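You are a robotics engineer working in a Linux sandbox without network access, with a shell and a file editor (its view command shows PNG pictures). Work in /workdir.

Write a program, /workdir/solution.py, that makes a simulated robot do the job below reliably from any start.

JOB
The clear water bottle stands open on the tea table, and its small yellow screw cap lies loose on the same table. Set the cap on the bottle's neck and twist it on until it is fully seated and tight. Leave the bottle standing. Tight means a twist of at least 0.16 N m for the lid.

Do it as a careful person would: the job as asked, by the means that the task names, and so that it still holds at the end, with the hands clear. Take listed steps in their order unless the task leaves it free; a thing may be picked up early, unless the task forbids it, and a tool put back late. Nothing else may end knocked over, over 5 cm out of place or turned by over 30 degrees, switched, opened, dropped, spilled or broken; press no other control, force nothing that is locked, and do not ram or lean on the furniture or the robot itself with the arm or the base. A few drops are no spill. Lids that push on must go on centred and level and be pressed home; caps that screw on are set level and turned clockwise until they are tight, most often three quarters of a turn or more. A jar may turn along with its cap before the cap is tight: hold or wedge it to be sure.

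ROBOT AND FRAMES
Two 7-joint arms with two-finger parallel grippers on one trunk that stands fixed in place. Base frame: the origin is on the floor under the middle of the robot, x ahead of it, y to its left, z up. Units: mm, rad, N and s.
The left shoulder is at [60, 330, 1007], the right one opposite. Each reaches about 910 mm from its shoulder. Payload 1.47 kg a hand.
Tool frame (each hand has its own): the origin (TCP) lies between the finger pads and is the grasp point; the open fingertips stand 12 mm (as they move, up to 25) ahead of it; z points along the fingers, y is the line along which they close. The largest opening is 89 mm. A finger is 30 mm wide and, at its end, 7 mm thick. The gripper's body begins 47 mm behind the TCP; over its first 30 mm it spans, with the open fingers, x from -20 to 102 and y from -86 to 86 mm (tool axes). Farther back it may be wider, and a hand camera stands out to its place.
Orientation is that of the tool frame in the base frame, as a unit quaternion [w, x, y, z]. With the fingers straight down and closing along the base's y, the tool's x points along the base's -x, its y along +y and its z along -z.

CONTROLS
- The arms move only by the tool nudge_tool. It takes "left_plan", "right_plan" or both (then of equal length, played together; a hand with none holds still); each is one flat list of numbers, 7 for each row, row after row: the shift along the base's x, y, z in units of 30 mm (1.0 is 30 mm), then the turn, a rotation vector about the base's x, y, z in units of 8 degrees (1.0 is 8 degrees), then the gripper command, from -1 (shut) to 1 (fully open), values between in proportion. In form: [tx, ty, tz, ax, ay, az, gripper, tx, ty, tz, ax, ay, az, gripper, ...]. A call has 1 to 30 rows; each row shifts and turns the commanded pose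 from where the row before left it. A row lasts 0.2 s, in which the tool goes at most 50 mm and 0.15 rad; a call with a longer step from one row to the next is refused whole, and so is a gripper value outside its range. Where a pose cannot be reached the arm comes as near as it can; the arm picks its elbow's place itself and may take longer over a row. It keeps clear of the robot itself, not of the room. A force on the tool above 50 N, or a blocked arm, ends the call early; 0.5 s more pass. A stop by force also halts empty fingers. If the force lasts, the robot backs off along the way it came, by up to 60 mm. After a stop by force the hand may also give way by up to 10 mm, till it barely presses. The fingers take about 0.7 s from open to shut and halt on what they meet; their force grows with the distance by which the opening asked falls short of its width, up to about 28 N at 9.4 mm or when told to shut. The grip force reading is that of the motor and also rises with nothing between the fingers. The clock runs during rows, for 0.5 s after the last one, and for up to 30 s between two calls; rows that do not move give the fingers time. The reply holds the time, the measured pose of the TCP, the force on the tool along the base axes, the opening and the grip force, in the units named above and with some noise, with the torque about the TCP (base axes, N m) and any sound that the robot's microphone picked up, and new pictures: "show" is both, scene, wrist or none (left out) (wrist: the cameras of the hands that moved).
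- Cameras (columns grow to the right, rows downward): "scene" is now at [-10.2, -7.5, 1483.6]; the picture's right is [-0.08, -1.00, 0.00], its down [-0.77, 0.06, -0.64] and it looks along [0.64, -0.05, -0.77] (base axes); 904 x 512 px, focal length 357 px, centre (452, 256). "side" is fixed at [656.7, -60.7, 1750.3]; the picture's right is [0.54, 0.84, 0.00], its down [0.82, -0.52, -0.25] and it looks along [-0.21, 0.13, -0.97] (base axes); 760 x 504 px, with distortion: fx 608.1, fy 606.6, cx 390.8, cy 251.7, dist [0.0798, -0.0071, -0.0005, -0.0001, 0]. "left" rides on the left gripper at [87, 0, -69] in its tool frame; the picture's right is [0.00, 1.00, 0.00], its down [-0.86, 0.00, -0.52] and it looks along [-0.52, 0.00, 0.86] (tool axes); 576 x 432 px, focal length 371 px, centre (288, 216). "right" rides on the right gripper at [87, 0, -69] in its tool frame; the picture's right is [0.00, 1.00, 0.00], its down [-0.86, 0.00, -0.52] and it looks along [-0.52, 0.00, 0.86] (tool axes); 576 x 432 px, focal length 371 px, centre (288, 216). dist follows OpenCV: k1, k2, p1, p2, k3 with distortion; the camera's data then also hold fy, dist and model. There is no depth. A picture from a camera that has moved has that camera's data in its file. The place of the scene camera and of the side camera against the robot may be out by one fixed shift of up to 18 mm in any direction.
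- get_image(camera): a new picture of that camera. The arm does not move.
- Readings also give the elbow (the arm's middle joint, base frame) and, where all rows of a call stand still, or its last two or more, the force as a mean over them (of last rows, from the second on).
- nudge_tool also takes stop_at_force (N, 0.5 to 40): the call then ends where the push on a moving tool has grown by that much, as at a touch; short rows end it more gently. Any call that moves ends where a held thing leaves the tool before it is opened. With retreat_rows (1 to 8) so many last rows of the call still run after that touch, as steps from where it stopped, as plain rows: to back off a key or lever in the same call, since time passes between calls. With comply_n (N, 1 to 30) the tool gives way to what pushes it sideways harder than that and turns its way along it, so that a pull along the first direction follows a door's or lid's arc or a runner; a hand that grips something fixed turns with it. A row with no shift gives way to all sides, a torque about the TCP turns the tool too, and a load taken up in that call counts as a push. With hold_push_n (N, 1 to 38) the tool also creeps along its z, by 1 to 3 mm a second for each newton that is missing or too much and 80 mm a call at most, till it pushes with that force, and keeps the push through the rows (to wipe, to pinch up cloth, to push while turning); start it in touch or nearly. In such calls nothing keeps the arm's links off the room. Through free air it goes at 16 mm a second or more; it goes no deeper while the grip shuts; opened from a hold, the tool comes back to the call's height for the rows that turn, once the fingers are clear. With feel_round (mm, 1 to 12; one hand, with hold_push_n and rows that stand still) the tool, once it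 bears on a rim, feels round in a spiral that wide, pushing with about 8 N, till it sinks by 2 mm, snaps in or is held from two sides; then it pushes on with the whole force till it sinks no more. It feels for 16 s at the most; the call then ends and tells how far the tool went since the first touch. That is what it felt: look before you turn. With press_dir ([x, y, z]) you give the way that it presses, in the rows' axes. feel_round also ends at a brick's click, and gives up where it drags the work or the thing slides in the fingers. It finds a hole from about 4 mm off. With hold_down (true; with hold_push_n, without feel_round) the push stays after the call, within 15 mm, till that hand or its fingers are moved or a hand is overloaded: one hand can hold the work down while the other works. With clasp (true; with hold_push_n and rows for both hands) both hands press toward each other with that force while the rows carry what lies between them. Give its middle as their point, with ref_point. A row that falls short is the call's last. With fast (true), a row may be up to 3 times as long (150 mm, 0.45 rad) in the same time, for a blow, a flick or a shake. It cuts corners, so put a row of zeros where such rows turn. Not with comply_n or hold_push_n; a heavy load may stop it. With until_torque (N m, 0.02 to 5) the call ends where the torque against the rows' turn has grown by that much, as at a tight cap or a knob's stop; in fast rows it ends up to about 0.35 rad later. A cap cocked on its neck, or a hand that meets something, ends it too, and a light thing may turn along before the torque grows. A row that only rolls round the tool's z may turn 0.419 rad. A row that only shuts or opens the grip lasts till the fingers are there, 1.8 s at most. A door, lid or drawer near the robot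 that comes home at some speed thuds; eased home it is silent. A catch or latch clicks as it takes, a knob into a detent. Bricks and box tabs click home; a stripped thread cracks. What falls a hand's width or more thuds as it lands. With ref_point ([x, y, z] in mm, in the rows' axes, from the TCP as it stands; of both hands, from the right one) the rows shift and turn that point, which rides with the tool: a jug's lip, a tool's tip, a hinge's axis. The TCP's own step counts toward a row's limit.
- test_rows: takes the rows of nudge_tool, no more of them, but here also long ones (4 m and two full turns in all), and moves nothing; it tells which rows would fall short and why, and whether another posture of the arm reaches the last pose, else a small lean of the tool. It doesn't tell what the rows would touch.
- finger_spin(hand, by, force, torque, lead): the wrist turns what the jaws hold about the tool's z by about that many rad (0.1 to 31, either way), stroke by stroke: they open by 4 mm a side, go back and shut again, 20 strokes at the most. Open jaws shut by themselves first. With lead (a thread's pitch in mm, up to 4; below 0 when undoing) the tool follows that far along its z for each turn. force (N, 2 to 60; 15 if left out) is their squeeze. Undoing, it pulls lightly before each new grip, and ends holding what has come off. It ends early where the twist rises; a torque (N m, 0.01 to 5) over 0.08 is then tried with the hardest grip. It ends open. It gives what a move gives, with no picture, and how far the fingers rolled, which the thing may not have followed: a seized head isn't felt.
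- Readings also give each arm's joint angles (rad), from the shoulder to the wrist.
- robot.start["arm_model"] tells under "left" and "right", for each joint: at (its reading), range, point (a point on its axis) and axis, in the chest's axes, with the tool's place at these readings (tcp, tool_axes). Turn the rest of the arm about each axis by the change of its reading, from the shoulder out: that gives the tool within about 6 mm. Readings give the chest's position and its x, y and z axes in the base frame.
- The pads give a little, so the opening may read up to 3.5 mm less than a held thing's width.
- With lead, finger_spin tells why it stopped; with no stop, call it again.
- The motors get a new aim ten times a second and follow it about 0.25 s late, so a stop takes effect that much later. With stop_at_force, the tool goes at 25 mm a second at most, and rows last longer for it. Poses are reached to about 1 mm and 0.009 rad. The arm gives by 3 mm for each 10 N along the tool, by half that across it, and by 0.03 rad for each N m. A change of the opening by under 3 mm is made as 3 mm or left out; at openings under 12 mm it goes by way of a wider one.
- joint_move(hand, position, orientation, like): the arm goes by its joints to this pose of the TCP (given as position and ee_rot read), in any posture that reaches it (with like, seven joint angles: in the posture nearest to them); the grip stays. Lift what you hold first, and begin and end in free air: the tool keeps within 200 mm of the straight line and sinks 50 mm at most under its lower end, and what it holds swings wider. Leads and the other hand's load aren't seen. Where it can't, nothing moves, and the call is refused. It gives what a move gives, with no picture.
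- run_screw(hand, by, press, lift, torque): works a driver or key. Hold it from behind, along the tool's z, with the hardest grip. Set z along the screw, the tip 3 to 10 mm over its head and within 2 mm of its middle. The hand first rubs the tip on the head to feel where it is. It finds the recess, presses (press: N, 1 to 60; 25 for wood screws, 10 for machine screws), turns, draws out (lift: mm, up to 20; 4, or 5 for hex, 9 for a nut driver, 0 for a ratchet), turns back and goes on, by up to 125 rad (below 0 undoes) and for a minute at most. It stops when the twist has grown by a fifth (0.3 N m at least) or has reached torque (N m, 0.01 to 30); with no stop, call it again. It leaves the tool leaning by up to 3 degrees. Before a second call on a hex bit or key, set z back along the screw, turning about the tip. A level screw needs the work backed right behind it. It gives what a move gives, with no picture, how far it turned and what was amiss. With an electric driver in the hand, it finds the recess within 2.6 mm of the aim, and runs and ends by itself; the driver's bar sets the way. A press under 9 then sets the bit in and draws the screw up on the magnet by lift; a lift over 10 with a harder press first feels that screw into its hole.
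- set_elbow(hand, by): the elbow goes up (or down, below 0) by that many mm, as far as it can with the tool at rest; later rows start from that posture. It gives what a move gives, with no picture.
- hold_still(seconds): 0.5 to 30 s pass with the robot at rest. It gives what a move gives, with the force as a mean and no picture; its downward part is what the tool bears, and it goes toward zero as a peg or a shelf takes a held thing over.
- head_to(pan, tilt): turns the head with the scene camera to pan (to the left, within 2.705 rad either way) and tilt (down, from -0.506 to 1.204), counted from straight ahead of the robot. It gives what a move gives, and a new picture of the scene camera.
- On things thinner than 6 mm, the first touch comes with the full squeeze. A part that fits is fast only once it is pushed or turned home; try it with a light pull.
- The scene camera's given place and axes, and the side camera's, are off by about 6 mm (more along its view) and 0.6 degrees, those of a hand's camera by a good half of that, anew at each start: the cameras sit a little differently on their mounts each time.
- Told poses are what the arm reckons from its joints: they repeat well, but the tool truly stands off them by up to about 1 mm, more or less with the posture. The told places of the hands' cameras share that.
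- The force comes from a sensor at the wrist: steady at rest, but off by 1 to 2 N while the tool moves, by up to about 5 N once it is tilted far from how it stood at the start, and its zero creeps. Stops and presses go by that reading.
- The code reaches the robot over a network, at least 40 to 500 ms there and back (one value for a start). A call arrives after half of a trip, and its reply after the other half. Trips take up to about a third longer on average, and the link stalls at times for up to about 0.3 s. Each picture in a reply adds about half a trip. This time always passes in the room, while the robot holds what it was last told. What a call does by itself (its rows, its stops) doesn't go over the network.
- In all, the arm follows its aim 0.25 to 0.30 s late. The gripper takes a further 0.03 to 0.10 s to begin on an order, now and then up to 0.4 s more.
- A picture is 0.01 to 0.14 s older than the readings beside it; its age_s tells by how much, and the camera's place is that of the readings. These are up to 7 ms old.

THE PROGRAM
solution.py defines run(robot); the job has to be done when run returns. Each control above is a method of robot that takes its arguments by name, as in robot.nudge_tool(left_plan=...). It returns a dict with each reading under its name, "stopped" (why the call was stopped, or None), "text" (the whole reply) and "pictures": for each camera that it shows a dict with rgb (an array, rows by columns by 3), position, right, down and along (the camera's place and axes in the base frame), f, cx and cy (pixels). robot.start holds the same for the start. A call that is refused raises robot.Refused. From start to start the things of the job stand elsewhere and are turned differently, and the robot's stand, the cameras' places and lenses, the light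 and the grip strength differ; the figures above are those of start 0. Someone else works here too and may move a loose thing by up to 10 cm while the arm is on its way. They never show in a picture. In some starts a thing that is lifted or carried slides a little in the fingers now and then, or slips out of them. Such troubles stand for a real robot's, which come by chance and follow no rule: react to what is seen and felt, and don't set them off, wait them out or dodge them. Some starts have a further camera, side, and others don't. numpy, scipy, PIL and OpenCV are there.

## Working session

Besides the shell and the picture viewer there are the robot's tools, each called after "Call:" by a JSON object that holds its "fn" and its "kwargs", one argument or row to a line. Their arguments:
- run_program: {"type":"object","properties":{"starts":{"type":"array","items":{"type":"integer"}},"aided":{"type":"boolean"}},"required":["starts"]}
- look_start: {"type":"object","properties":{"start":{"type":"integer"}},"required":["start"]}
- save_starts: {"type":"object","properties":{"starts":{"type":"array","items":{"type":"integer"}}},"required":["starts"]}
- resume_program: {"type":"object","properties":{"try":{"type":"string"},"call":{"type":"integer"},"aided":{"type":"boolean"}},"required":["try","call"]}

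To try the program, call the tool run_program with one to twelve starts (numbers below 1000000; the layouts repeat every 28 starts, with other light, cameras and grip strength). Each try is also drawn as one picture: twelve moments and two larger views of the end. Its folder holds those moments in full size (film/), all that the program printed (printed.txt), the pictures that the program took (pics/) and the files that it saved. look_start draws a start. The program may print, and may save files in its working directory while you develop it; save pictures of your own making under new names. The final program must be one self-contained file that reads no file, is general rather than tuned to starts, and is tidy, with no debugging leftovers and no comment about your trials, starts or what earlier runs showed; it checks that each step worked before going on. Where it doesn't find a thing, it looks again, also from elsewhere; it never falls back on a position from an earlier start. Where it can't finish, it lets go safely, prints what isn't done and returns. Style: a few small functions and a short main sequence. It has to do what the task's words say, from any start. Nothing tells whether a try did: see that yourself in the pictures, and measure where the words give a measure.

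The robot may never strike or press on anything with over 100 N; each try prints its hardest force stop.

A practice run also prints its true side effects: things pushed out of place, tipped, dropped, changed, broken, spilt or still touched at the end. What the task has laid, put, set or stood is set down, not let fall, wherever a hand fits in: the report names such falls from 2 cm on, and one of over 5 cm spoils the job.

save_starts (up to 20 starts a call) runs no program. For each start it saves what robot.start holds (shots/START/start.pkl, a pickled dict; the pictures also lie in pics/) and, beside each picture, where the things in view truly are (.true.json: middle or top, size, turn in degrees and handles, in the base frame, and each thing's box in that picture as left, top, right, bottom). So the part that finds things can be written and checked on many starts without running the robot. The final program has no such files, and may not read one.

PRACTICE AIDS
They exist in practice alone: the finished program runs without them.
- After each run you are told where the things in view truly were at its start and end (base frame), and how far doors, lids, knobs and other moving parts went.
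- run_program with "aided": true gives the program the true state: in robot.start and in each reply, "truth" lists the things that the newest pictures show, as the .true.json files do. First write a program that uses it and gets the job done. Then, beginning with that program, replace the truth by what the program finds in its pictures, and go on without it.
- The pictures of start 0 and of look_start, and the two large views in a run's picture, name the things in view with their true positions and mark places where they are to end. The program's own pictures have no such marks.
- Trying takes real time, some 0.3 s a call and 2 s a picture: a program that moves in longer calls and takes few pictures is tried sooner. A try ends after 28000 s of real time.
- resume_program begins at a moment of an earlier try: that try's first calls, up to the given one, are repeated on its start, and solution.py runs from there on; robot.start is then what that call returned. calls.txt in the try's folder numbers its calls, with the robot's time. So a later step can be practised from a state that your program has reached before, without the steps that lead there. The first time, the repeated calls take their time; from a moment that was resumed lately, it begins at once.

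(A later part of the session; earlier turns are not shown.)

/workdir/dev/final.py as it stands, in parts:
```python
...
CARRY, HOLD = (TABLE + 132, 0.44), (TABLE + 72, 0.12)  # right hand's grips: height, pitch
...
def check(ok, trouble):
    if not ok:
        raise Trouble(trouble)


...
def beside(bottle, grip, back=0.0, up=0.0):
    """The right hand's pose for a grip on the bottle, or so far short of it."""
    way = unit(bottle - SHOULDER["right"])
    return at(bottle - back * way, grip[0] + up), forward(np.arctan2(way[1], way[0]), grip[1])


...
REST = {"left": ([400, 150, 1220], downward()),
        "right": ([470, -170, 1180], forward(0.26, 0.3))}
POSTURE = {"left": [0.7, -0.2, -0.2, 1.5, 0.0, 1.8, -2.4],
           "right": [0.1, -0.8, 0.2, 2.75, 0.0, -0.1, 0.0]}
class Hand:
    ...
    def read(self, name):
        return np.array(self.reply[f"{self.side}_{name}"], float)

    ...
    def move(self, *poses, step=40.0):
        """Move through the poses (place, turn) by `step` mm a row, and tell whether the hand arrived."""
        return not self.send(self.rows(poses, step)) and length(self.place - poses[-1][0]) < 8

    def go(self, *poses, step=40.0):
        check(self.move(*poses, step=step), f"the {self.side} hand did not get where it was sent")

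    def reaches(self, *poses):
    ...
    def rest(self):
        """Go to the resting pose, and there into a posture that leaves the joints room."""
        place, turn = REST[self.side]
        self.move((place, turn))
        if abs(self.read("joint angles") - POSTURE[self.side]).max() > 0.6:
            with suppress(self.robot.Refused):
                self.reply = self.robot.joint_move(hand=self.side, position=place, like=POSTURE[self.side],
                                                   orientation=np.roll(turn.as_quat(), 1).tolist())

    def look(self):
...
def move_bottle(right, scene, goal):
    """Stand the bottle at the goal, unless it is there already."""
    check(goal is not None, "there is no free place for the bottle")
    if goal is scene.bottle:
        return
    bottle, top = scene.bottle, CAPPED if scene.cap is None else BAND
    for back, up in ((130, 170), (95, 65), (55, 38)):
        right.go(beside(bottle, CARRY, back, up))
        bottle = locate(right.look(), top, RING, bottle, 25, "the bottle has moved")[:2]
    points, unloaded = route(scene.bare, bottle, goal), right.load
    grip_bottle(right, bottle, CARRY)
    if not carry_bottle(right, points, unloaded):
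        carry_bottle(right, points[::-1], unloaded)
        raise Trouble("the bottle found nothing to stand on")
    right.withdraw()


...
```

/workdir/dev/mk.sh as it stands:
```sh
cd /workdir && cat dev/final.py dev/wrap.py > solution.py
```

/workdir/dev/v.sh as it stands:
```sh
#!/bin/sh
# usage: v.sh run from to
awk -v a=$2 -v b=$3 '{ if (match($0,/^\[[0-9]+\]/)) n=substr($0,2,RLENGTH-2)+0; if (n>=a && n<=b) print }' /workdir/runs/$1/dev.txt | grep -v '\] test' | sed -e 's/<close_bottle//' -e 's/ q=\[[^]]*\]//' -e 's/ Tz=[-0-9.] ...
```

Call:
{"fn": "run_program", "kwargs": {
  "starts": [26,0,20,12,24,45,55,47,40,3,27,5],
  "aided": true
}}

```text
start 26: the program ran to its end; ended at 775 s after 490 calls; force stops 0; side effects: none; picture: runs/019_start26/film.png
truly, at the start (base frame, mm): water bottle middle [637.0, -188.0, 906.0], turned 93.0 degrees
truly, at the end (base frame, mm): water bottle middle [642.0, -187.0, 906.0], turned 89.0 degrees; lid middle [642.0, -187.0, 1010.0], turned 3.0 degrees; mug middle [730.0, -270.0, 847.0], turned -90.0 degrees
truly, parts that move: kettle lid turns from 0 (shut) to 82 (open) degrees: -0 at the start, -0 to -0 on the way, -0 at the end; kettle switch turns from 0 (shut) to 14 (open) degrees: 0 at the start, 0 to 0 on the way, 0 at the end
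Trouble: the bottle slid in the fingers.
Trouble: the bottle slid in the fingers.
Trouble: the bottle slid in the fingers.
Trouble: the bottle slid in the fingers.
Trouble: the left hand did not get where it was sent.
Trouble: the bottle slid in the fingers.
Trouble: the bottle slid in the fingers.
Trouble: the bottle slid in the fingers.
Trouble: the bottle slid in the fingers.
Done: the cap is seated and tight, and the bottle stands in its place.

start 0: the program ran to its end; ended at 530 s after 324 calls; force stops 0; side effects: none; picture: runs/019_start0/film.png
truly, at the start (base frame, mm): water bottle middle [708.0, -49.0, 906.0], turned -85.0 degrees
truly, at the end (base frame, mm): water bottle middle [715.0, -42.0, 906.0], turned -80.0 degrees; lid middle [715.0, -42.0, 1010.0], turned -165.0 degrees; mug middle [730.0, -270.0, 847.0], turned -90.0 degrees
truly, parts that move: kettle lid turns from 0 (shut) to 82 (open) degrees: -0 at the start, -0 to -0 on the way, -0 at the end; kettle switch turns from 0 (shut) to 14 (open) degrees: 0 at the start, 0 to 0 on the way, 0 at the end
Trouble: the left hand did not get where it was sent.
Trouble: the left hand did not get where it was sent.
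Trouble: the left hand did not get where it was sent.
Done: the cap is seated and tight, and the bottle stands in its place.

start 20: the program ran to its end; ended at 267 s after 135 calls; force stops 0; side effects: none; picture: runs/019_start20/film.png
truly, at the start (base frame, mm): water bottle middle [716.0, 132.0, 906.0], turned 179.0 degrees
truly, at the end (base frame, mm): water bottle middle [723.0, 132.0, 906.0], turned 178.0 degrees; lid middle [723.0, 132.0, 1010.0], turned 116.0 degrees
truly, parts that move: kettle lid turns from 0 (shut) to 82 (open) degrees: -0 at the start, -0 to -0 on the way, -0 at the end; kettle switch turns from 0 (shut) to 14 (open) degrees: 0 at the start, 0 to 0 on the way, 0 at the end
Trouble: the left hand did not get where it was sent.
Done: the cap is seated and tight, and the bottle stands in its place.

start 12: the program ran to its end; ended at 261 s after 174 calls; force stops 0; side effects: none; picture: runs/019_start12/film.png
truly, at the start (base frame, mm): water bottle middle [887.0, -242.0, 906.0], turned 91.0 degrees
truly, at the end (base frame, mm): water bottle middle [896.0, -241.0, 906.0], turned 81.0 degrees
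truly, parts that move: kettle lid turns from 0 (shut) to 82 (open) degrees: -0 at the start, -0 to -0 on the way, -0 at the end; kettle switch turns from 0 (shut) to 14 (open) degrees: 0 at the start, 0 to 0 on the way, 0 at the end
Done: the cap is seated and tight, and the bottle stands in its place.

start 24: the program ran to its end; ended at 454 s after 279 calls; force stops 0; side effects: none; picture: runs/019_start24/film.png
truly, at the start (base frame, mm): water bottle middle [749.0, -117.0, 906.0], turned -5.0 degrees
truly, at the end (base frame, mm): water bottle middle [743.0, -117.0, 906.0], turned 3.0 degrees; lid middle [743.0, -117.0, 1010.0], turned -168.0 degrees; mug middle [730.0, -320.0, 847.0], turned -90.0 degrees
truly, parts that move: kettle lid turns from 0 (shut) to 82 (open) degrees: -0 at the start, -0 to -0 on the way, -0 at the end; kettle switch turns from 0 (shut) to 14 (open) degrees: 0 at the start, 0 to 0 on the way, 0 at the end
Trouble: the left hand did not get where it was sent.
Done: the cap is seated and tight, and the bottle stands in its place.

start 45: the program ran to its end; ended at 336 s after 216 calls; force stops 0; side effects: none; picture: runs/019_start45/film.png
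truly, at the start (base frame, mm): water bottle middle [740.0, -96.0, 906.0], turned 96.0 degrees
truly, at the end (base frame, mm): water bottle middle [741.0, -94.0, 906.0], turned 95.0 degrees; lid middle [741.0, -94.0, 1010.0], turned 77.0 degrees
truly, parts that move: kettle lid turns from 0 (shut) to 82 (open) degrees: -0 at the start, -0 to -0 on the way, -0 at the end; kettle switch turns from 0 (shut) to 14 (open) degrees: 0 at the start, 0 to 0 on the way, 0 at the end
Trouble: the bottle slid in the fingers.
Trouble: the bottle slid in the fingers.
Trouble: the bottle slid in the fingers.
Done: the cap is seated and tight, and the bottle stands in its place.

start 55: the program ran to its end; ended at 372 s after 216 calls; force stops 0; side effects: none; picture: runs/019_start55/film.png
truly, at the start (base frame, mm): water bottle middle [871.0, -255.0, 906.0], turned 73.0 degrees
truly, at the end (base frame, mm): water bottle middle [873.0, -251.0, 906.0], turned 81.0 degrees; lid middle [873.0, -251.0, 1010.0], turned 65.0 degrees
truly, parts that move: kettle lid turns from 0 (shut) to 82 (open) degrees: -0 at the start, -0 to -0 on the way, -0 at the end; kettle switch turns from 0 (shut) to 14 (open) degrees: 0 at the start, 0 to 0 on the way, 0 at the end
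Trouble: the bottle slid in the fingers.
Trouble: the bottle slid in the fingers.
Done: the cap is seated and tight, and the bottle stands in its place.

start 47: the program ran to its end; ended at 272 s after 174 calls; force stops 0; side effects: none; picture: runs/019_start47/film.png
truly, at the start (base frame, mm): water bottle middle [744.0, -45.0, 906.0], turned 64.0 degrees
truly, at the end (base frame, mm): water bottle middle [746.0, -46.0, 906.0], turned 66.0 degrees; lid middle [746.0, -46.0, 1010.0], turned 77.0 degrees
truly, parts that move: kettle switch turns from 0 (shut) to 14 (open) degrees: 0 at the start, 0 to 0 on the way, 0 at the end; kettle lid turns from 0 (shut) to 82 (open) degrees: -0 at the start, -0 to -0 on the way, -0 at the end
Trouble: the right hand did not get where it was sent.
Done: the cap is seated and tight, and the bottle stands in its place.

start 40: the program ran to its end; ended at 286 s after 179 calls; force stops 0; side effects: none; picture: runs/019_start40/film.png
truly, at the start (base frame, mm): water bottle middle [887.0, -242.0, 906.0], turned 91.0 degrees
truly, at the end (base frame, mm): water bottle middle [889.0, -242.0, 906.0], turned 87.0 degrees
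truly, parts that move: kettle lid turns from 0 (shut) to 82 (open) degrees: -0 at the start, -0 to -0 on the way, -0 at the end; kettle switch turns from 0 (shut) to 14 (open) degrees: 0 at the start, 0 to 0 on the way, 0 at the end
Done: the cap is seated and tight, and the bottle stands in its place.

start 3: the program ran to its end; ended at 260 s after 148 calls; force stops 0; side effects: none; picture: runs/019_start3/film.png
truly, at the start (base frame, mm): water bottle middle [754.0, -188.0, 906.0], turned 39.0 degrees
truly, at the end (base frame, mm): water bottle middle [756.0, -186.0, 906.0], turned 38.0 degrees; lid middle [756.0, -186.0, 1010.0], turned 67.0 degrees; mug middle [730.0, -320.0, 847.0], turned -90.0 degrees
truly, parts that move: kettle lid turns from 0 (shut) to 82 (open) degrees: -0 at the start, -0 to -0 on the way, -0 at the end; kettle switch turns from 0 (shut) to 14 (open) degrees: 0 at the start, 0 to 0 on the way, 0 at the end
Done: the cap is seated and tight, and the bottle stands in its place.

start 27: the program ran to its end; ended at 255 s after 165 calls; force stops 0; side effects: none; picture: runs/019_start27/film.png
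truly, at the start (base frame, mm): water bottle middle [871.0, -255.0, 906.0], turned 73.0 degrees
truly, at the end (base frame, mm): water bottle middle [873.0, -256.0, 906.0], turned 74.0 degrees; lid middle [873.0, -256.0, 1010.0], turned 64.0 degrees
truly, parts that move: kettle lid turns from 0 (shut) to 82 (open) degrees: -0 at the start, -0 to -0 on the way, -0 at the end; kettle switch turns from 0 (shut) to 14 (open) degrees: 0 at the start, 0 to 0 on the way, 0 at the end
Done: the cap is seated and tight, and the bottle stands in its place.

start 5: the program ran to its end; ended at 282 s after 161 calls; force stops 0; side effects: none; picture: runs/019_start5/film.png
truly, at the start (base frame, mm): water bottle middle [814.0, -120.0, 906.0], turned -9.0 degrees; lid middle [570.0, 100.0, 806.0], turned 0.0 degrees; mug middle [630.0, -220.0, 847.0], turned -90.0 degrees
truly, at the end (base frame, mm): water bottle middle [819.0, -119.0, 906.0], turned 0.0 degrees; mug middle [630.0, -220.0, 847.0], turned -90.0 degrees; lid middle [819.0, -119.0, 1010.0], turned 68.0 degrees; mug middle [710.0, -350.0, 847.0], turned -90.0 degrees
truly, parts that move: kettle lid turns from 0 (shut) to 82 (open) degrees: -0 at the start, -0 to -0 on the way, -0 at the end; kettle switch turns from 0 (shut) to 14 (open) degrees: 0 at the start, 0 to 0 on the way, 0 at the end
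Done: the cap is seated and tight, and the bottle stands in its place.
```

```bash
cd /workdir; for r in 26 0 20 24 47; do echo == $r; grep -B3 "did not get where" runs/019_start$r/dev.txt | sed -e 's/<close_bottle//' | cut -c1-330; done; echo; grep -h "joint_move\| rest<" runs/019_start0/dev.txt | cut -c1-260 | head -12
```

```text
== 26
[156] t=248 l move<go<rise<grip_cap<set_cap p=[669.3, 49.8, 825.0] F=[0.4, 0.0, -0.1] Tz=0.0 w=54.7 q=[0.4, 0.9, 0.0, 1.2, -0.0, 1.1, -2.4]  
[157] t=250 l grip<grip_cap<set_cap p=[669.2, 49.9, 824.8] F=[0.5, 0.0, -0.3] Tz=0.0 w=31.7 q=[0.4, 0.9, 0.0, 1.2, -0.0, 1.1, -2.4]  
[158] t=252 l move<go<set_cap p=[668.4, 48.1, 952.8] F=[0.4, 0.2, 0.0] Tz=0.0 w=0.0 q=[0.4, 0.8, 0.1, 0.9, -0.0, 1.4, -2.4] stopped in row 5 (left hand): the held thing left the tool; the commanded pose is now the measured one 
Trouble: the left hand did not get where it was sent.
== 0
[53] t=82 l move<go<rise<grip_cap<set_cap p=[672.5, 49.4, 824.3] F=[0.5, 0.1, -0.6] Tz=-0.01 w=54.7 q=[0.7, 0.9, -0.5, 1.2, 0.4, 1.2, -2.7]  
[54] t=84 l grip<grip_cap<set_cap p=[672.6, 49.3, 824.8] F=[0.3, -0.1, -0.5] Tz=-0.01 w=31.6 q=[0.7, 0.9, -0.5, 1.2, 0.4, 1.2, -2.7]  
[55] t=86 l move<go<set_cap p=[671.6, 56.7, 988.9] F=[0.0, 0.0, -0.3] Tz=0.0 w=0.0 q=[0.6, 0.9, -0.5, 0.8, 0.4, 1.6, -2.6] stopped in row 7 (left hand): the held thing left the tool; the commanded pose is now the measured one heard: thud
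Trouble: the left hand did not get where it was sent.
--
[117] t=180 l grip<grip_cap<right_cap p=[662.7, 51.7, 828.0] F=[0.1, 0.1, -0.6] Tz=-0.01 w=31.2 q=[0.8, 0.7, -0.4, 1.6, 0.0, 0.7, -2.4]  
[118] t=182 l move<go<right_cap p=[669.5, 50.4, 848.4] F=[0.1, 0.0, -0.3] Tz=0.01 w=31.2 q=[0.8, 0.7, -0.4, 1.6, 0.0, 0.7, -2.4]  
[119] t=185 l move<go<turn_cap_over<right_cap p=[669.8, 49.6, 848.7] F=[0.2, -0.2, -0.8] Tz=0.02 w=0.0 q=[0.9, 0.7, -0.6, 1.6, 0.4, 0.7, -1.2] stopped in row 13 (left hand): the held thing left the tool; the commanded pose is now the measured one 
Trouble: the left hand did not get where it was sent.
--
[139] t=222 l grip<grip_cap<right_cap p=[677.9, 40.0, 828.4] F=[0.4, -0.1, -0.8] Tz=0.01 w=31.6 q=[0.9, 0.8, -0.5, 1.5, 0.2, 0.7, -2.5]  
[140] t=223 l move<go<right_cap p=[670.0, 50.0, 847.6] F=[0.4, -0.1, -0.5] Tz=0.01 w=31.6 q=[0.9, 0.7, -0.5, 1.6, 0.2, 0.7, -2.5]  
[141] t=226 l move<go<turn_cap_over<right_cap p=[670.3, 50.4, 847.8] F=[0.4, -0.2, -0.3] Tz=0.02 w=0.0 q=[1.0, 0.8, -0.7, 1.6, 0.5, 0.7, -1.6] stopped in row 10 (left hand): the held thing left the tool; the commanded pose is now the measured one 
Trouble: the left hand did not get where it was sent.
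== 20
[40] t=73 l move<go<rise<grip_cap<set_cap p=[722.8, 50.1, 828.2] F=[0.0, 0.3, -0.2] Tz=-0.01 w=54.8 q=[0.7, 0.9, -0.4, 1.2, 0.2, 0.9, -2.5]  
[41] t=75 l grip<grip_cap<set_cap p=[723.5, 49.6, 828.9] F=[-0.1, 0.3, 2.5] Tz=-0.01 w=31.6 q=[0.7, 0.9, -0.4, 1.2, 0.2, 0.9, -2.5]  
[42] t=78 l move<go<set_cap p=[716.7, 82.6, 1014.9] F=[0.0, 0.5, -0.2] Tz=-0.01 w=0.0 q=[0.6, 0.7, -0.4, 1.0, 0.1, 1.2, -2.6] stopped in row 8 (left hand): the held thing left the tool; the commanded pose is now the measured one heard: thud
Trouble: the left hand did not get where it was sent.
== 24
[58] t=93 l move<go<rise<grip_cap<set_cap p=[668.3, 2.2, 825.1] F=[0.3, 0.0, 0.0] Tz=0.0 w=54.9 q=[0.8, 1.0, -0.5, 1.1, 0.4, 1.1, -2.6]  
[59] t=94 l grip<grip_cap<set_cap p=[668.4, 2.1, 825.3] F=[0.3, -0.1, 0.1] Tz=0.0 w=31.5 q=[0.8, 1.0, -0.5, 1.1, 0.4, 1.1, -2.6]  
[60] t=96 l move<go<set_cap p=[662.3, 1.1, 944.2] F=[0.3, 0.0, -0.1] Tz=0.0 w=0.0 q=[0.8, 0.9, -0.5, 0.9, 0.3, 1.4, -2.5] stopped in row 5 (left hand): the held thing left the tool; the commanded pose is now the measured one 
Trouble: the left hand did not get where it was sent.
== 47
[112] t=191 r grip<grip_bottle<move_bottle p=[699.4, 242.6, 932.0] F=[-1.3, -0.2, 2.4] Tz=0.05 w=59.6 q=[-2.4, -1.1, 3.1, 1.1, -0.3, -0.2, 0.3]  
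[113] t=192 r move<go<carry_bottle<move_bottle p=[700.4, 238.6, 944.8] F=[0.4, -0.3, -4.3] Tz=0.07 w=59.6 q=[-2.4, -1.0, 3.1, 1.1, -0.5, -0.2, 0.5]  
[114] t=193 r move<go<carry_bottle<move_bottle p=[699.7, 239.0, 947.5] F=[0.6, -0.4, -3.9] Tz=0.1 w=59.6 q=[-2.4, -1.0, 3.1, 1.1, -0.5, -0.2, 0.5]  right hand out of reach, approached as far as the arm can: row 1 (row 1: joint 3 at its end (1 is at the shoulder); short by 6.0 mm and 0.0 rad)
Trouble: the right hand did not get where it was sent.

[46] t=70 r rest<withdraw<move_bottle<close_bottle p=[469.6, -170.7, 1180.0] F=[0.3, 0.4, 1.1] Tz=-0.02 w=88.3 q=[0.1, -0.8, 0.3, 2.8, 0.3, -0.1, -0.1]  
[109] t=166 r rest<withdraw<move_bottle<right_cap<close_bottle p=[470.0, -170.1, 1179.8] F=[0.1, 0.8, 1.3] Tz=-0.08 w=88.8 q=[0.2, -0.8, 0.3, 2.8, 0.3, -0.1, -0.1]  
[145] t=234 l rest<withdraw<let_go p=[400.2, 149.3, 1219.6] F=[0.5, 0.0, -0.3] Tz=0.0 w=88.8 q=[0.7, -0.2, -0.2, 1.5, -0.0, 1.8, -2.4]  
[227] t=370 r rest<withdraw<move_bottle<close_bottle p=[470.0, -169.8, 1180.1] F=[0.1, 0.6, 1.2] Tz=-0.05 w=88.3 q=[0.2, -0.8, 0.3, 2.7, 0.3, -0.1, -0.1]  
[321] t=526 r rest<survey p=[470.2, -170.2, 1180.0] F=[0.1, 0.5, 1.4] Tz=-0.04 w=88.3 q=[0.1, -0.8, 0.2, 2.8, -0.2, -0.1, 0.3]  
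```

```bash
cd /workdir; grep -E "^\[[0-9]+\] t=[0-9]+ r" runs/019_start47/dev.txt | sed -e 's/<close_bottle//' -e 's/ F=.* q=/ q=/' | cut -c1-150 | awk 'NR<12 || NR%3==0 || (NR>34 && NR<58)'; echo; sh dev/v.sh 019_start0 150 200 190 | grep -v "carry_bottle"
```

```text
[1] t=6 r move p=[470.7, -169.7, 1191.2] q=[0.6, -0.5, -0.1, 2.1, -0.2, 1.1, 0.2]  
[3] t=8 r move<rest<withdraw<let_go p=[469.6, -170.5, 1179.2] q=[0.1, -0.8, 0.1, 2.7, -0.5, -0.1, 0.6]  
[6] t=10 r move<survey p=[640.2, -169.9, 1200.1] q=[0.6, -0.1, -0.4, 1.7, -0.0, 0.8, 0.0]  
[8] t=13 r move<rest<survey p=[470.7, -170.0, 1181.0] q=[0.1, -0.8, 0.1, 2.7, -0.6, -0.1, 0.7]  
[9] t=14 r rest<survey p=[470.7, -170.1, 1180.0] q=[0.1, -0.8, 0.2, 2.8, -0.0, -0.1, 0.2]  
[13] t=30 r move<go<move_bottle p=[624.9, -98.4, 1102.3] q=[0.1, -0.0, 0.3, 2.3, -0.0, -0.3, 0.0]  
[15] t=31 r move<go<move_bottle p=[655.6, -85.2, 996.9] q=[0.2, 0.3, 0.2, 2.3, 0.1, -0.5, -0.1]  
[17] t=33 r move<go<move_bottle p=[694.7, -68.1, 970.0] q=[0.3, 0.5, 0.2, 2.1, 0.1, -0.5, -0.2]  
[19] t=35 r move<go<grip_bottle<move_bottle p=[745.5, -48.0, 931.5] q=[0.3, 0.7, 0.2, 1.8, 0.1, -0.5, -0.2]  
[20] t=36 r grip<grip_bottle<move_bottle p=[745.3, -48.2, 931.3] q=[0.3, 0.7, 0.2, 1.8, 0.1, -0.5, -0.2]  
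[21] t=38 r grip<grip_bottle<move_bottle p=[745.2, -48.0, 932.0] q=[0.3, 0.7, 0.2, 1.8, 0.1, -0.5, -0.2]  
[22] t=39 r move<go<carry_bottle<move_bottle p=[744.8, -47.8, 949.8] q=[0.3, 0.6, 0.2, 1.9, 0.1, -0.5, -0.2]  
[25] t=42 r move<go<carry_bottle<move_bottle p=[735.5, -9.9, 950.1] q=[0.3, 0.7, 0.2, 1.8, 0.1, -0.5, -0.2]  
[28] t=45 r move<go<carry_bottle<move_bottle p=[734.5, 20.0, 950.2] q=[0.4, 0.7, 0.1, 1.8, 0.2, -0.4, -0.2]  
[31] t=48 r move<go<carry_bottle<move_bottle p=[735.1, 50.6, 950.3] q=[0.4, 0.7, 0.2, 1.7, 0.2, -0.4, -0.2]  
[34] t=50 r move<go<carry_bottle<move_bottle p=[724.8, 89.9, 950.3] q=[0.5, 0.8, 0.1, 1.6, 0.2, -0.4, -0.2]  
[37] t=54 r move<go<carry_bottle<move_bottle p=[725.3, 119.6, 949.5] q=[0.5, 0.8, 0.1, 1.5, 0.2, -0.3, -0.2]  
[40] t=57 r move<go<carry_bottle<move_bottle p=[749.8, 174.2, 949.6] q=[0.7, 1.0, 0.0, 1.2, 0.2, -0.2, -0.2]  
[43] t=60 r move<go<carry_bottle<move_bottle p=[735.0, 214.7, 950.4] q=[0.7, 1.1, -0.0, 1.1, 0.2, -0.1, -0.2]  
[45] t=62 r move<go<carry_bottle<move_bottle p=[710.1, 234.4, 950.2] q=[0.7, 1.0, 0.0, 1.1, 0.2, -0.1, -0.2]  
[46] t=63 r move<go<carry_bottle<move_bottle p=[700.2, 239.6, 949.6] q=[0.7, 1.0, 0.0, 1.2, 0.2, -0.2, -0.2]  
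[47] t=66 r touch_down<carry_bottle<move_bottle p=[700.5, 240.2, 931.8] q=[0.7, 1.0, 0.0, 1.1, 0.2, -0.2, -0.2] stopped in row 10 (right hand): the fo
[48] t=67 r grip<withdraw<move_bottle p=[700.5, 240.2, 931.7] q=[0.7, 1.0, 0.0, 1.1, 0.2, -0.2, -0.2]  
[49] t=70 r move<withdraw<move_bottle p=[625.4, 173.7, 1088.1] q=[0.8, 0.4, 0.0, 1.7, 0.2, -0.1, -0.2]  
[50] t=72 r move<rest<withdraw<move_bottle p=[470.3, -170.0, 1180.6] q=[1.3, -0.6, -0.4, 2.5, 1.5, -0.8, -1.4]  
[51] t=75 r rest<withdraw<move_bottle p=[470.0, -170.1, 1180.4] q=[0.2, -0.8, 0.3, 2.8, 0.2, -0.1, -0.0]  
[76] t=110 r move<go<screw_cap p=[610.6, 163.0, 886.5] q=[0.4, 1.1, 0.5, 1.7, -0.0, -1.0, -0.4]  
[77] t=112 r move<go<grip_bottle<screw_cap p=[699.3, 244.1, 871.8] q=[0.6, 1.5, 0.5, 0.9, -0.1, -0.6, -0.4]  
[78] t=113 r grip<grip_bottle<screw_cap p=[699.3, 244.0, 871.8] q=[0.6, 1.5, 0.5, 0.9, -0.1, -0.6, -0.4]  
[79] t=114 r grip<grip_bottle<screw_cap p=[699.3, 243.8, 871.9] q=[0.6, 1.5, 0.5, 0.9, -0.1, -0.6, -0.4]  
[92] t=159 r touch_down<let_go p=[699.4, 243.8, 872.0] q=[0.6, 1.5, 0.5, 0.9, -0.1, -0.6, -0.4] stopped in row 3 (right hand): the force on the tool c
[93] t=161 r grip<withdraw<let_go p=[699.5, 243.9, 872.1] q=[0.6, 1.5, 0.5, 0.9, -0.1, -0.6, -0.4]  
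[94] t=164 r move<withdraw<let_go p=[618.3, 169.9, 1089.6] q=[0.4, 0.6, 0.5, 1.8, 0.2, -0.7, -0.4]  
[95] t=167 r move<rest<withdraw<let_go p=[470.0, -170.2, 1179.6] q=[0.1, -0.8, 0.3, 2.7, 0.5, -0.1, -0.2]  
[98] t=170 r move<survey p=[639.8, -169.5, 1200.2] q=[-0.2, -0.1, 0.5, 1.7, 0.0, 0.8, -0.0]  
[100] t=171 r move<rest<survey p=[469.9, -170.4, 1180.5] q=[0.1, -0.8, 0.3, 2.7, 0.5, -0.1, -0.2]  
[104] t=182 r move<go<move_bottle p=[609.8, 155.6, 1099.4] q=[-2.4, -0.4, 3.1, 1.8, -0.2, -0.2, 0.2]  
[106] t=184 r move<go<move_bottle p=[628.1, 178.0, 999.4] q=[-2.3, -0.6, 2.9, 1.7, -0.3, -0.3, 0.4]  
[108] t=186 r move<go<move_bottle p=[658.9, 204.3, 970.4] q=[-2.4, -0.8, 3.0, 1.5, -0.3, -0.3, 0.4]  
[110] t=188 r move<go<grip_bottle<move_bottle p=[699.0, 242.7, 931.6] q=[-2.4, -1.1, 3.1, 1.1, -0.3, -0.2, 0.3]  
[111] t=190 r grip<grip_bottle<move_bottle p=[699.1, 242.5, 931.6] q=[-2.4, -1.1, 3.1, 1.1, -0.3, -0.2, 0.3]  
[112] t=191 r grip<grip_bottle<move_bottle p=[699.4, 242.6, 932.0] q=[-2.4, -1.1, 3.1, 1.1, -0.3, -0.2, 0.3]  
[116] t=197 r touch_down<let_go p=[699.5, 239.7, 932.0] q=[-2.4, -1.1, 3.0, 1.1, -0.5, -0.2, 0.5] stopped in row 9 (right hand): the force on the tool
[119] t=204 r move<rest<withdraw<let_go p=[471.2, -170.7, 1180.3] q=[0.2, -0.8, 0.3, 2.7, 0.3, -0.1, -0.1]  
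[128] t=218 r move<go<move_bottle p=[606.8, 152.2, 1100.9] q=[1.1, 0.4, -0.3, 1.7, 1.2, -0.1, -1.1]  
[134] t=224 r move<go<grip_bottle<move_bottle p=[700.6, 237.4, 931.8] q=[0.7, 1.1, 0.1, 1.1, 0.6, -0.2, -0.6]  
[137] t=228 r move<go<carry_bottle<move_bottle p=[702.2, 235.9, 949.1] q=[0.8, 1.0, 0.1, 1.1, 0.6, -0.2, -0.6]  
[140] t=232 r move<go<carry_bottle<move_bottle p=[730.1, 190.2, 949.5] q=[0.7, 1.0, 0.1, 1.2, 0.6, -0.2, -0.6]  
[143] t=235 r move<go<carry_bottle<move_bottle p=[759.2, 159.4, 950.5] q=[0.6, 1.0, 0.1, 1.1, 0.6, -0.2, -0.6]  
[146] t=238 r move<go<carry_bottle<move_bottle p=[790.5, 105.9, 949.8] q=[0.5, 1.0, 0.1, 1.2, 0.6, -0.2, -0.6]  
[149] t=241 r move<go<carry_bottle<move_bottle p=[790.1, 76.1, 951.1] q=[0.5, 0.9, 0.1, 1.3, 0.6, -0.2, -0.6]  
[152] t=244 r move<go<carry_bottle<move_bottle p=[788.7, 46.0, 950.2] q=[0.4, 0.9, 0.2, 1.4, 0.5, -0.3, -0.6]  
[155] t=246 r move<go<carry_bottle<move_bottle p=[790.0, 14.3, 949.5] q=[0.3, 0.8, 0.3, 1.5, 0.5, -0.3, -0.6]  
[158] t=250 r move<go<carry_bottle<move_bottle p=[764.6, -35.8, 951.3] q=[0.1, 0.7, 0.5, 1.7, 0.5, -0.5, -0.7]  
[161] t=254 r touch_down<carry_bottle<move_bottle p=[745.2, -48.5, 932.7] q=[0.1, 0.7, 0.5, 1.8, 0.4, -0.6, -0.6] stopped in row 10 (right hand): the 
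[164] t=262 r move<rest<withdraw<move_bottle p=[470.4, -169.4, 1181.4] q=[0.1, -0.8, 0.1, 2.7, -0.4, -0.1, 0.5]  
[171] t=268 r move<rest<survey p=[469.0, -169.7, 1181.1] q=[0.1, -0.8, 0.1, 2.7, -0.5, -0.1, 0.5]  

[150] pic23 right look<survey [('wat', 653, -179, 906, 0, -91)]
[151] t=240 r move<rest<survey p=[470.6, -169.1, 1179.3] F=[0.2, 0.5, 1.1] w=88.8  
[152] t=241 l move<survey p=[550.3, 151.1, 1179.9] F=[0.5, 0.4, -0.1] w=88.8  
[153] pic24 left look<survey []
[154] t=244 l move<rest<survey p=[400.1, 149.7, 1219.9] F=[1.0, 0.1, -0.1] w=88.8  
   read_scene ([650.0, -177.0], [681.6, 46.0], False)
   work_spot [630.0, 205.0]
   cap_spot [670.0, 50.0]
   parking_spot [650.0, -177.0]
[156] t=255 l grip<grip_cap<right_cap p=[399.1, 149.9, 1220.8] F=[0.2, 0.3, 0.1] w=54.7  
[157] t=258 l move<go<grip_cap<right_cap p=[682.1, 45.8, 878.8] F=[0.3, 0.2, -0.8] w=54.7  
[158] pic25 left look<grip_cap<right_cap []
   locate [682.6, 44.5, 800.0]
[159] t=259 l move<go<grip_cap<right_cap p=[674.8, 44.4, 862.4] F=[0.1, 0.3, -0.4] w=54.7  
[160] t=263 l touch_down<grip_cap<right_cap p=[674.6, 44.3, 825.0] F=[0.7, -0.3, 0.3] w=54.7 stopped in row 18 (left hand): the force on the tool changed by as much as was asked; the command
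[161] t=264 l move<go<rise<grip_cap<right_cap p=[674.7, 44.5, 828.3] F=[0.4, 0.1, -0.8] w=54.7  
[162] t=266 l grip<grip_cap<right_cap p=[674.7, 44.5, 828.2] F=[0.5, 0.3, -0.6] w=31.6  
[163] t=267 l move<go<right_cap p=[670.2, 49.7, 847.8] F=[0.1, 0.2, -0.6] w=31.6  
[164] t=271 l move<go<turn_cap_over<right_cap p=[669.9, 49.6, 847.6] F=[0.4, 0.3, -0.4] w=31.6  
[165] t=273 l move<lay_cap<turn_cap_over<right_cap p=[669.8, 51.0, 848.6] F=[-0.5, 0.0, -0.2] w=31.2  
[166] t=277 l touch_down<lay_cap<turn_cap_over<right_cap p=[670.1, 50.4, 824.7] F=[0.4, -0.9, 1.3] w=31.2 stopped in row 15 (left hand): the force on the tool changed by as much as was asked
[167] t=278 l grip<lay_cap<turn_cap_over<right_cap p=[670.0, 50.5, 824.6] F=[-0.2, -0.2, -0.1] w=48.4  
[168] t=280 l move<go<turn_cap_over<right_cap p=[682.4, 36.6, 830.9] F=[0.6, 0.3, -0.4] w=48.4  
[169] t=282 l grip<turn_cap_over<right_cap p=[682.1, 36.4, 830.9] F=[0.2, 0.1, -0.5] w=31.2  
[170] t=284 l move<lay_cap<turn_cap_over<right_cap p=[682.0, 36.3, 848.1] F=[-0.2, -0.4, -0.2] w=31.2  
[171] t=288 l touch_down<lay_cap<turn_cap_over<right_cap p=[682.6, 36.6, 823.8] F=[-0.1, -0.2, -0.1] w=31.2 stopped in row 16 (left hand): the force on the tool changed by as much as was ask
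[172] t=289 l grip<lay_cap<turn_cap_over<right_cap p=[682.6, 36.6, 823.8] F=[-0.3, 0.2, -0.4] w=48.4  
[173] t=292 l move<go<turn_cap_over<right_cap p=[681.4, 36.4, 879.9] F=[0.6, -0.2, -0.2] w=48.4  
[174] t=293 l grip<withdraw<let_go p=[681.5, 36.5, 879.9] F=[0.7, -0.1, -0.1] w=55.2  
[175] t=296 l move<withdraw<let_go p=[656.7, 64.5, 1089.3] F=[0.7, 0.3, -0.6] w=55.2  
[176] t=300 l move<rest<withdraw<let_go p=[400.8, 149.1, 1220.9] F=[1.0, 0.3, -0.6] w=88.8  
[177] t=301 r move<rest<withdraw<let_go p=[469.6, -170.3, 1179.5] F=[0.0, 0.1, 1.2] w=88.8  
[178] pic26 right look<survey [('wat', 653, -179, 906, 0, -91)]
[179] pic27 left look<survey [('wat', 653, -179, 906, 0, -91)]
[180] t=303 r move<survey p=[640.4, -170.6, 1199.7] F=[-0.2, 0.3, 1.7] w=88.8  
[181] pic28 right look<survey [('wat', 653, -179, 906, 0, -91), ('lid', 689, 27, 806, 0, 119)]
[182] t=305 r move<rest<survey p=[469.2, -169.7, 1179.6] F=[0.5, 0.9, 1.1] w=88.8  
[183] t=306 l move<survey p=[550.1, 150.8, 1179.2] F=[1.3, 0.3, -0.5] w=88.8  
[184] pic29 left look<survey [('wat', 653, -179, 906, 0, -91), ('lid', 689, 27, 806, 0, 119)]
[185] t=309 l move<rest<survey p=[400.3, 149.4, 1220.6] F=[0.9, 0.1, -0.3] w=88.8  
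   read_scene ([650.0, -177.0], [692.8, 25.9], True)
   work_spot [630.0, 205.0]
[186] t=319 r move<go<move_bottle p=[524.2, -209.8, 1101.9] F=[0.0, 0.6, 1.5] w=88.8  
[187] pic30 right look<move_bottle [('wat', 653, -179, 906, 0, -91), ('lid', 689, 27, 806, 0, 119)]
   locate [649.6, -177.4, 999.5]
[188] t=321 r move<go<move_bottle p=[557.6, -200.8, 998.1] F=[0.2, 0.5, 1.2] w=88.8  
[189] pic31 right look<move_bottle [('wat', 653, -179, 906, 0, -91), ('lid', 689, 27, 806, 0, 119)]
   locate [650.9, -177.7, 999.5]
[190] t=322 r move<go<move_bottle p=[597.4, -192.0, 970.0] F=[-0.2, 0.7, 1.1] w=88.8  
[191] pic32 right look<move_bottle [('wat', 653, -179, 906, 0, -91), ('lid', 689, 27, 806, 0, 119)]
   locate [650.6, -178.1, 999.5]
[192] t=324 r move<go<grip_bottle<move_bottle p=[650.9, -177.7, 931.9] F=[0.2, 0.6, 1.1] w=88.8  
[193] t=326 r grip<grip_bottle<move_bottle p=[650.9, -177.8, 931.8] F=[0.2, 0.7, 1.1] w=69.6  
[194] t=327 r grip<grip_bottle<move_bottle p=[651.0, -178.3, 932.4] F=[0.4, 0.1, 1.3] w=59.6  
```

```bash
cd /workdir; python3 - <<'E'
s=open('dev/final.py').read()
def rep(a,b):
    global s
    assert s.count(a)==1,(s.count(a),a)
    s=s.replace(a,b)
rep('''        check(self.move(*poses, step=step), f"the {self.side} hand did not get where it was sent")
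''','''        check(self.move(*poses, step=step), self.reply["stopped"] or f"the {self.side} hand fell short")

    def swing(self, place, turn):
        """Go through free air by the joints, into a posture that leaves them room."""
        with suppress(self.robot.Refused):
            self.reply = self.robot.joint_move(hand=self.side, position=[float(v) for v in place],
                                               orientation=np.roll(turn.as_quat(), 1).tolist(),
                                               like=POSTURE[self.side])
''')
rep('''        """Go to the resting pose, and there into a posture that leaves the joints room."""
        place, turn = REST[self.side]
        self.move((place, turn))
        if abs(self.read("joint angles") - POSTURE[self.side]).max() > 0.6:
            with suppress(self.robot.Refused):
                self.reply = self.robot.joint_move(hand=self.side, position=place, like=POSTURE[self.side],
                                                   orientation=np.roll(turn.as_quat(), 1).tolist())
''','''        self.move(REST[self.side])
        self.swing(*REST[self.side])
''')
rep('''    for back, up in ((130, 170), (95, 65), (55, 38)):''','''    right.swing(*beside(bottle, CARRY, 130, 170))
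    for back, up in ((130, 170), (95, 65), (55, 38)):''')
open('dev/final.py','w').write(s)
E
cat dev/exp_drop.py | head -8; cat dev/final.py dev/exp_drop.py dev/wrap.py > solution.py; python3 -c "import ast;ast.parse(open('solution.py').read())"
```

```text
_seek = seek_neck; _drops = [2]
def seek_neck(left, bottle):
    if _drops[0] > 0:
        _drops[0] -= 1
        rng = np.random.default_rng()
        away = unit(left.place[:2] - bottle)
        left.go((at(bottle + 115 * away, TABLE + rng.uniform(70, 130)), Rotation.from_rotvec([*rng.uniform(-.3, .3, 2), 0]) * left.turn))
```

Call:
{"fn": "run_program", "kwargs": {
  "starts": [47,12,3,27,5,13,16,19,22,7,9,14],
  "aided": true
}}

```text
start 47: the program ran to its end; ended at 564 s after 368 calls; force stops 0; side effects: none; picture: runs/020_start47/film.png
truly, at the start (base frame, mm): water bottle middle [744.0, -45.0, 906.0], turned 64.0 degrees
truly, at the end (base frame, mm): water bottle middle [751.0, -45.0, 906.0], turned 66.0 degrees; lid middle [751.0, -45.0, 1010.0], turned 141.0 degrees
truly, parts that move: kettle switch turns from 0 (shut) to 14 (open) degrees: 0 at the start, 0 to 0 on the way, 0 at the end; kettle lid turns from 0 (shut) to 82 (open) degrees: -0 at the start, -0 to -0 on the way, -0 at the end
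Trouble: dropped on purpose.
Trouble: dropped on purpose.
Done: the cap is seated and tight, and the bottle stands in its place.

start 12: the program ran to its end; ended at 806 s after 515 calls; force stops 0; side effects: none; picture: runs/020_start12/film.png
truly, at the start (base frame, mm): water bottle middle [887.0, -242.0, 906.0], turned 91.0 degrees
truly, at the end (base frame, mm): water bottle middle [896.0, -242.0, 906.0], turned 80.0 degrees
truly, parts that move: kettle lid turns from 0 (shut) to 82 (open) degrees: -0 at the start, -0 to -0 on the way, -0 at the end; kettle switch turns from 0 (shut) to 14 (open) degrees: 0 at the start, 0 to 0 on the way, 0 at the end
Trouble: the left hand fell short.
Trouble: the bottle slid in the fingers.
Trouble: dropped on purpose.
Trouble: stopped in row 10 (left hand): the held thing left the tool; the commanded pose is now the measured one.
Trouble: stopped in row 17 (left hand): the held thing left the tool; the commanded pose is now the measured one.
Trouble: stopped in row 8 (left hand): the held thing left the tool; the commanded pose is now the measured one.
Done: the cap is seated and tight, and the bottle stands in its place.

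start 3: the program ran to its end; ended at 617 s after 364 calls; force stops 0; side effects: none; picture: runs/020_start3/film.png
truly, at the start (base frame, mm): water bottle middle [754.0, -188.0, 906.0], turned 39.0 degrees
truly, at the end (base frame, mm): water bottle middle [755.0, -186.0, 906.0], turned 39.0 degrees; lid middle [755.0, -186.0, 1010.0], turned 129.0 degrees; mug middle [730.0, -320.0, 847.0], turned -90.0 degrees
truly, parts that move: kettle lid turns from 0 (shut) to 82 (open) degrees: -0 at the start, -0 to -0 on the way, -0 at the end; kettle switch turns from 0 (shut) to 14 (open) degrees: 0 at the start, 0 to 0 on the way, 0 at the end
Trouble: dropped on purpose.
Trouble: dropped on purpose.
Done: the cap is seated and tight, and the bottle stands in its place.

start 27: the program ran to its end; ended at 596 s after 387 calls; force stops 0; side effects: none; picture: runs/020_start27/film.png
truly, at the start (base frame, mm): water bottle middle [871.0, -255.0, 906.0], turned 73.0 degrees
truly, at the end (base frame, mm): water bottle middle [873.0, -258.0, 906.0], turned 74.0 degrees; lid middle [873.0, -258.0, 1010.0], turned 78.0 degrees
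truly, parts that move: kettle lid turns from 0 (shut) to 82 (open) degrees: -0 at the start, -0 to -0 on the way, -0 at the end; kettle switch turns from 0 (shut) to 14 (open) degrees: 0 at the start, 0 to 0 on the way, 0 at the end
Trouble: dropped on purpose.
Trouble: dropped on purpose.
Done: the cap is seated and tight, and the bottle stands in its place.

start 5: the program ran to its end; ended at 706 s after 410 calls; force stops 0; side effects: none; picture: runs/020_start5/film.png
truly, at the start (base frame, mm): water bottle middle [814.0, -120.0, 906.0], turned -9.0 degrees; lid middle [570.0, 100.0, 806.0], turned 0.0 degrees; mug middle [630.0, -220.0, 847.0], turned -90.0 degrees
truly, at the end (base frame, mm): water bottle middle [820.0, -120.0, 906.0], turned 0.0 degrees; mug middle [630.0, -220.0, 847.0], turned -90.0 degrees; lid middle [820.0, -120.0, 1010.0], turned -178.0 degrees; mug middle [710.0, -350.0, 847.0], turned -90.0 degrees
truly, parts that move: kettle lid turns from 0 (shut) to 82 (open) degrees: -0 at the start, -0 to -0 on the way, -0 at the end; kettle switch turns from 0 (shut) to 14 (open) degrees: 0 at the start, 0 to 0 on the way, 0 at the end
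Trouble: dropped on purpose.
Trouble: the bottle slid in the fingers.
Trouble: dropped on purpose.
Done: the cap is seated and tight, and the bottle stands in its place.

start 13: the program ran to its end; ended at 1006 s after 531 calls; force stops 0; side effects: none; picture: runs/020_start13/film.png
truly, at the start (base frame, mm): water bottle middle [759.0, -75.0, 906.0], turned 153.0 degrees
truly, at the end (base frame, mm): water bottle middle [765.0, -75.0, 906.0], turned 154.0 degrees; lid middle [765.0, -75.0, 1010.0], turned -84.0 degrees
truly, parts that move: kettle lid turns from 0 (shut) to 82 (open) degrees: -0 at the start, -0 to -0 on the way, -0 at the end; kettle switch turns from 0 (shut) to 14 (open) degrees: 0 at the start, 0 to 0 on the way, 0 at the end
Trouble: dropped on purpose.
Trouble: stopped in row 5 (left hand): the held thing left the tool; the commanded pose is now the measured one.
Trouble: dropped on purpose.
Trouble: the bottle slid in the fingers.
Done: the cap is seated and tight, and the bottle stands in its place.

start 16: the program ran to its end; ended at 219 s after 101 calls; force stops 0; side effects: water bottle/cap on the floor; water bottle was pushed out of place; picture: runs/020_start16/film.png
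truly, at the start (base frame, mm): water bottle middle [850.0, -34.0, 906.0], turned 74.0 degrees
truly, at the end (base frame, mm): water bottle middle [698.0, 240.0, 906.0], turned 96.0 degrees
truly, parts that move: kettle lid turns from 0 (shut) to 82 (open) degrees: -0 at the start, -0 to -0 on the way, -0 at the end; kettle switch turns from 0 (shut) to 14 (open) degrees: 0 at the start, 0 to 0 on the way, 0 at the end
Trouble: dropped on purpose.
The bottle or the cap is not to be seen.
Not done: the cap is not screwed on.

start 19: the program ran to its end; ended at 774 s after 490 calls; force stops 0; side effects: none; picture: runs/020_start19/film.png
truly, at the start (base frame, mm): water bottle middle [744.0, -45.0, 906.0], turned 64.0 degrees
truly, at the end (base frame, mm): water bottle middle [753.0, -46.0, 906.0], turned 66.0 degrees; lid middle [753.0, -46.0, 1010.0], turned -168.0 degrees
truly, parts that move: kettle switch turns from 0 (shut) to 14 (open) degrees: 0 at the start, 0 to 0 on the way, 0 at the end; kettle lid turns from 0 (shut) to 82 (open) degrees: -0 at the start, -0 to -0 on the way, -0 at the end
Trouble: dropped on purpose.
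Trouble: dropped on purpose.
Done: the cap is seated and tight, and the bottle stands in its place.

start 22: the program ran to its end; ended at 679 s after 353 calls; force stops 0; side effects: water bottle/cap on the floor; water bottle was pushed out of place; picture: runs/020_start22/film.png
truly, at the start (base frame, mm): water bottle middle [793.0, -137.0, 906.0], turned 148.0 degrees
truly, at the end (base frame, mm): water bottle middle [687.0, 155.0, 906.0], turned 172.0 degrees
truly, parts that move: kettle lid turns from 0 (shut) to 82 (open) degrees: -0 at the start, -0 to -0 on the way, -0 at the end; kettle switch turns from 0 (shut) to 14 (open) degrees: 0 at the start, 0 to 0 on the way, 0 at the end
Trouble: the bottle slid in the fingers.
Trouble: dropped on purpose.
Trouble: dropped on purpose.
Trouble: the bottle slid in the fingers.
Trouble: stopped in row 8 (left hand): the held thing left the tool; the commanded pose is now the measured one.
The bottle or the cap is not to be seen.
Not done: the cap is not screwed on.

start 7: the program ran to its end; ended at 795 s after 478 calls; force stops 0; side effects: none; picture: runs/020_start7/film.png
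truly, at the start (base frame, mm): water bottle middle [628.0, -177.0, 906.0], turned -145.0 degrees
truly, at the end (base frame, mm): water bottle middle [629.0, -175.0, 906.0], turned -149.0 degrees; lid middle [629.0, -175.0, 1010.0], turned 36.0 degrees; mug middle [730.0, -220.0, 847.0], turned -90.0 degrees
truly, parts that move: kettle lid turns from 0 (shut) to 82 (open) degrees: -0 at the start, -0 to -0 on the way, -0 at the end; kettle switch turns from 0 (shut) to 14 (open) degrees: 0 at the start, 0 to 0 on the way, 0 at the end
Trouble: dropped on purpose.
Trouble: stopped in row 11 (left hand): the held thing left the tool; the commanded pose is now the measured one.
Trouble: stopped in row 5 (left hand): the held thing left the tool; the commanded pose is now the measured one.
Trouble: dropped on purpose.
Trouble: the bottle slid in the fingers.
Trouble: the bottle slid in the fingers.
Done: the cap is seated and tight, and the bottle stands in its place.

start 9: the program ran to its end; ended at 744 s after 431 calls; force stops 0; side effects: none; picture: runs/020_start9/film.png
truly, at the start (base frame, mm): water bottle middle [667.0, -79.0, 906.0], turned 54.0 degrees
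truly, at the end (base frame, mm): water bottle middle [670.0, -73.0, 906.0], turned 68.0 degrees; lid middle [670.0, -73.0, 1010.0], turned -101.0 degrees; mug middle [730.0, -270.0, 847.0], turned -90.0 degrees
truly, parts that move: kettle lid turns from 0 (shut) to 82 (open) degrees: -0 at the start, -0 to -0 on the way, -0 at the end; kettle switch turns from 0 (shut) to 14 (open) degrees: 0 at the start, 0 to 0 on the way, 0 at the end
Trouble: the bottle slid in the fingers.
Trouble: the bottle slid in the fingers.
Trouble: dropped on purpose.
Trouble: the bottle slid in the fingers.
Trouble: dropped on purpose.
Done: the cap is seated and tight, and the bottle stands in its place.

start 14: the program ran to its end; ended at 482 s after 270 calls; force stops 0; side effects: water bottle/cap on the floor; picture: runs/020_start14/film.png
truly, at the start (base frame, mm): water bottle middle [682.0, 123.0, 906.0], turned 122.0 degrees
truly, at the end (base frame, mm): water bottle middle [685.0, 202.0, 906.0], turned 120.0 degrees
truly, parts that move: kettle lid turns from 0 (shut) to 82 (open) degrees: -0 at the start, -0 to -0 on the way, -0 at the end; kettle switch turns from 0 (shut) to 14 (open) degrees: 0 at the start, 0 to 0 on the way, 0 at the end
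Trouble: the bottle slid in the fingers.
Trouble: dropped on purpose.
Trouble: dropped on purpose.
The bottle or the cap is not to be seen.
Not done: the cap is not screwed on.
```

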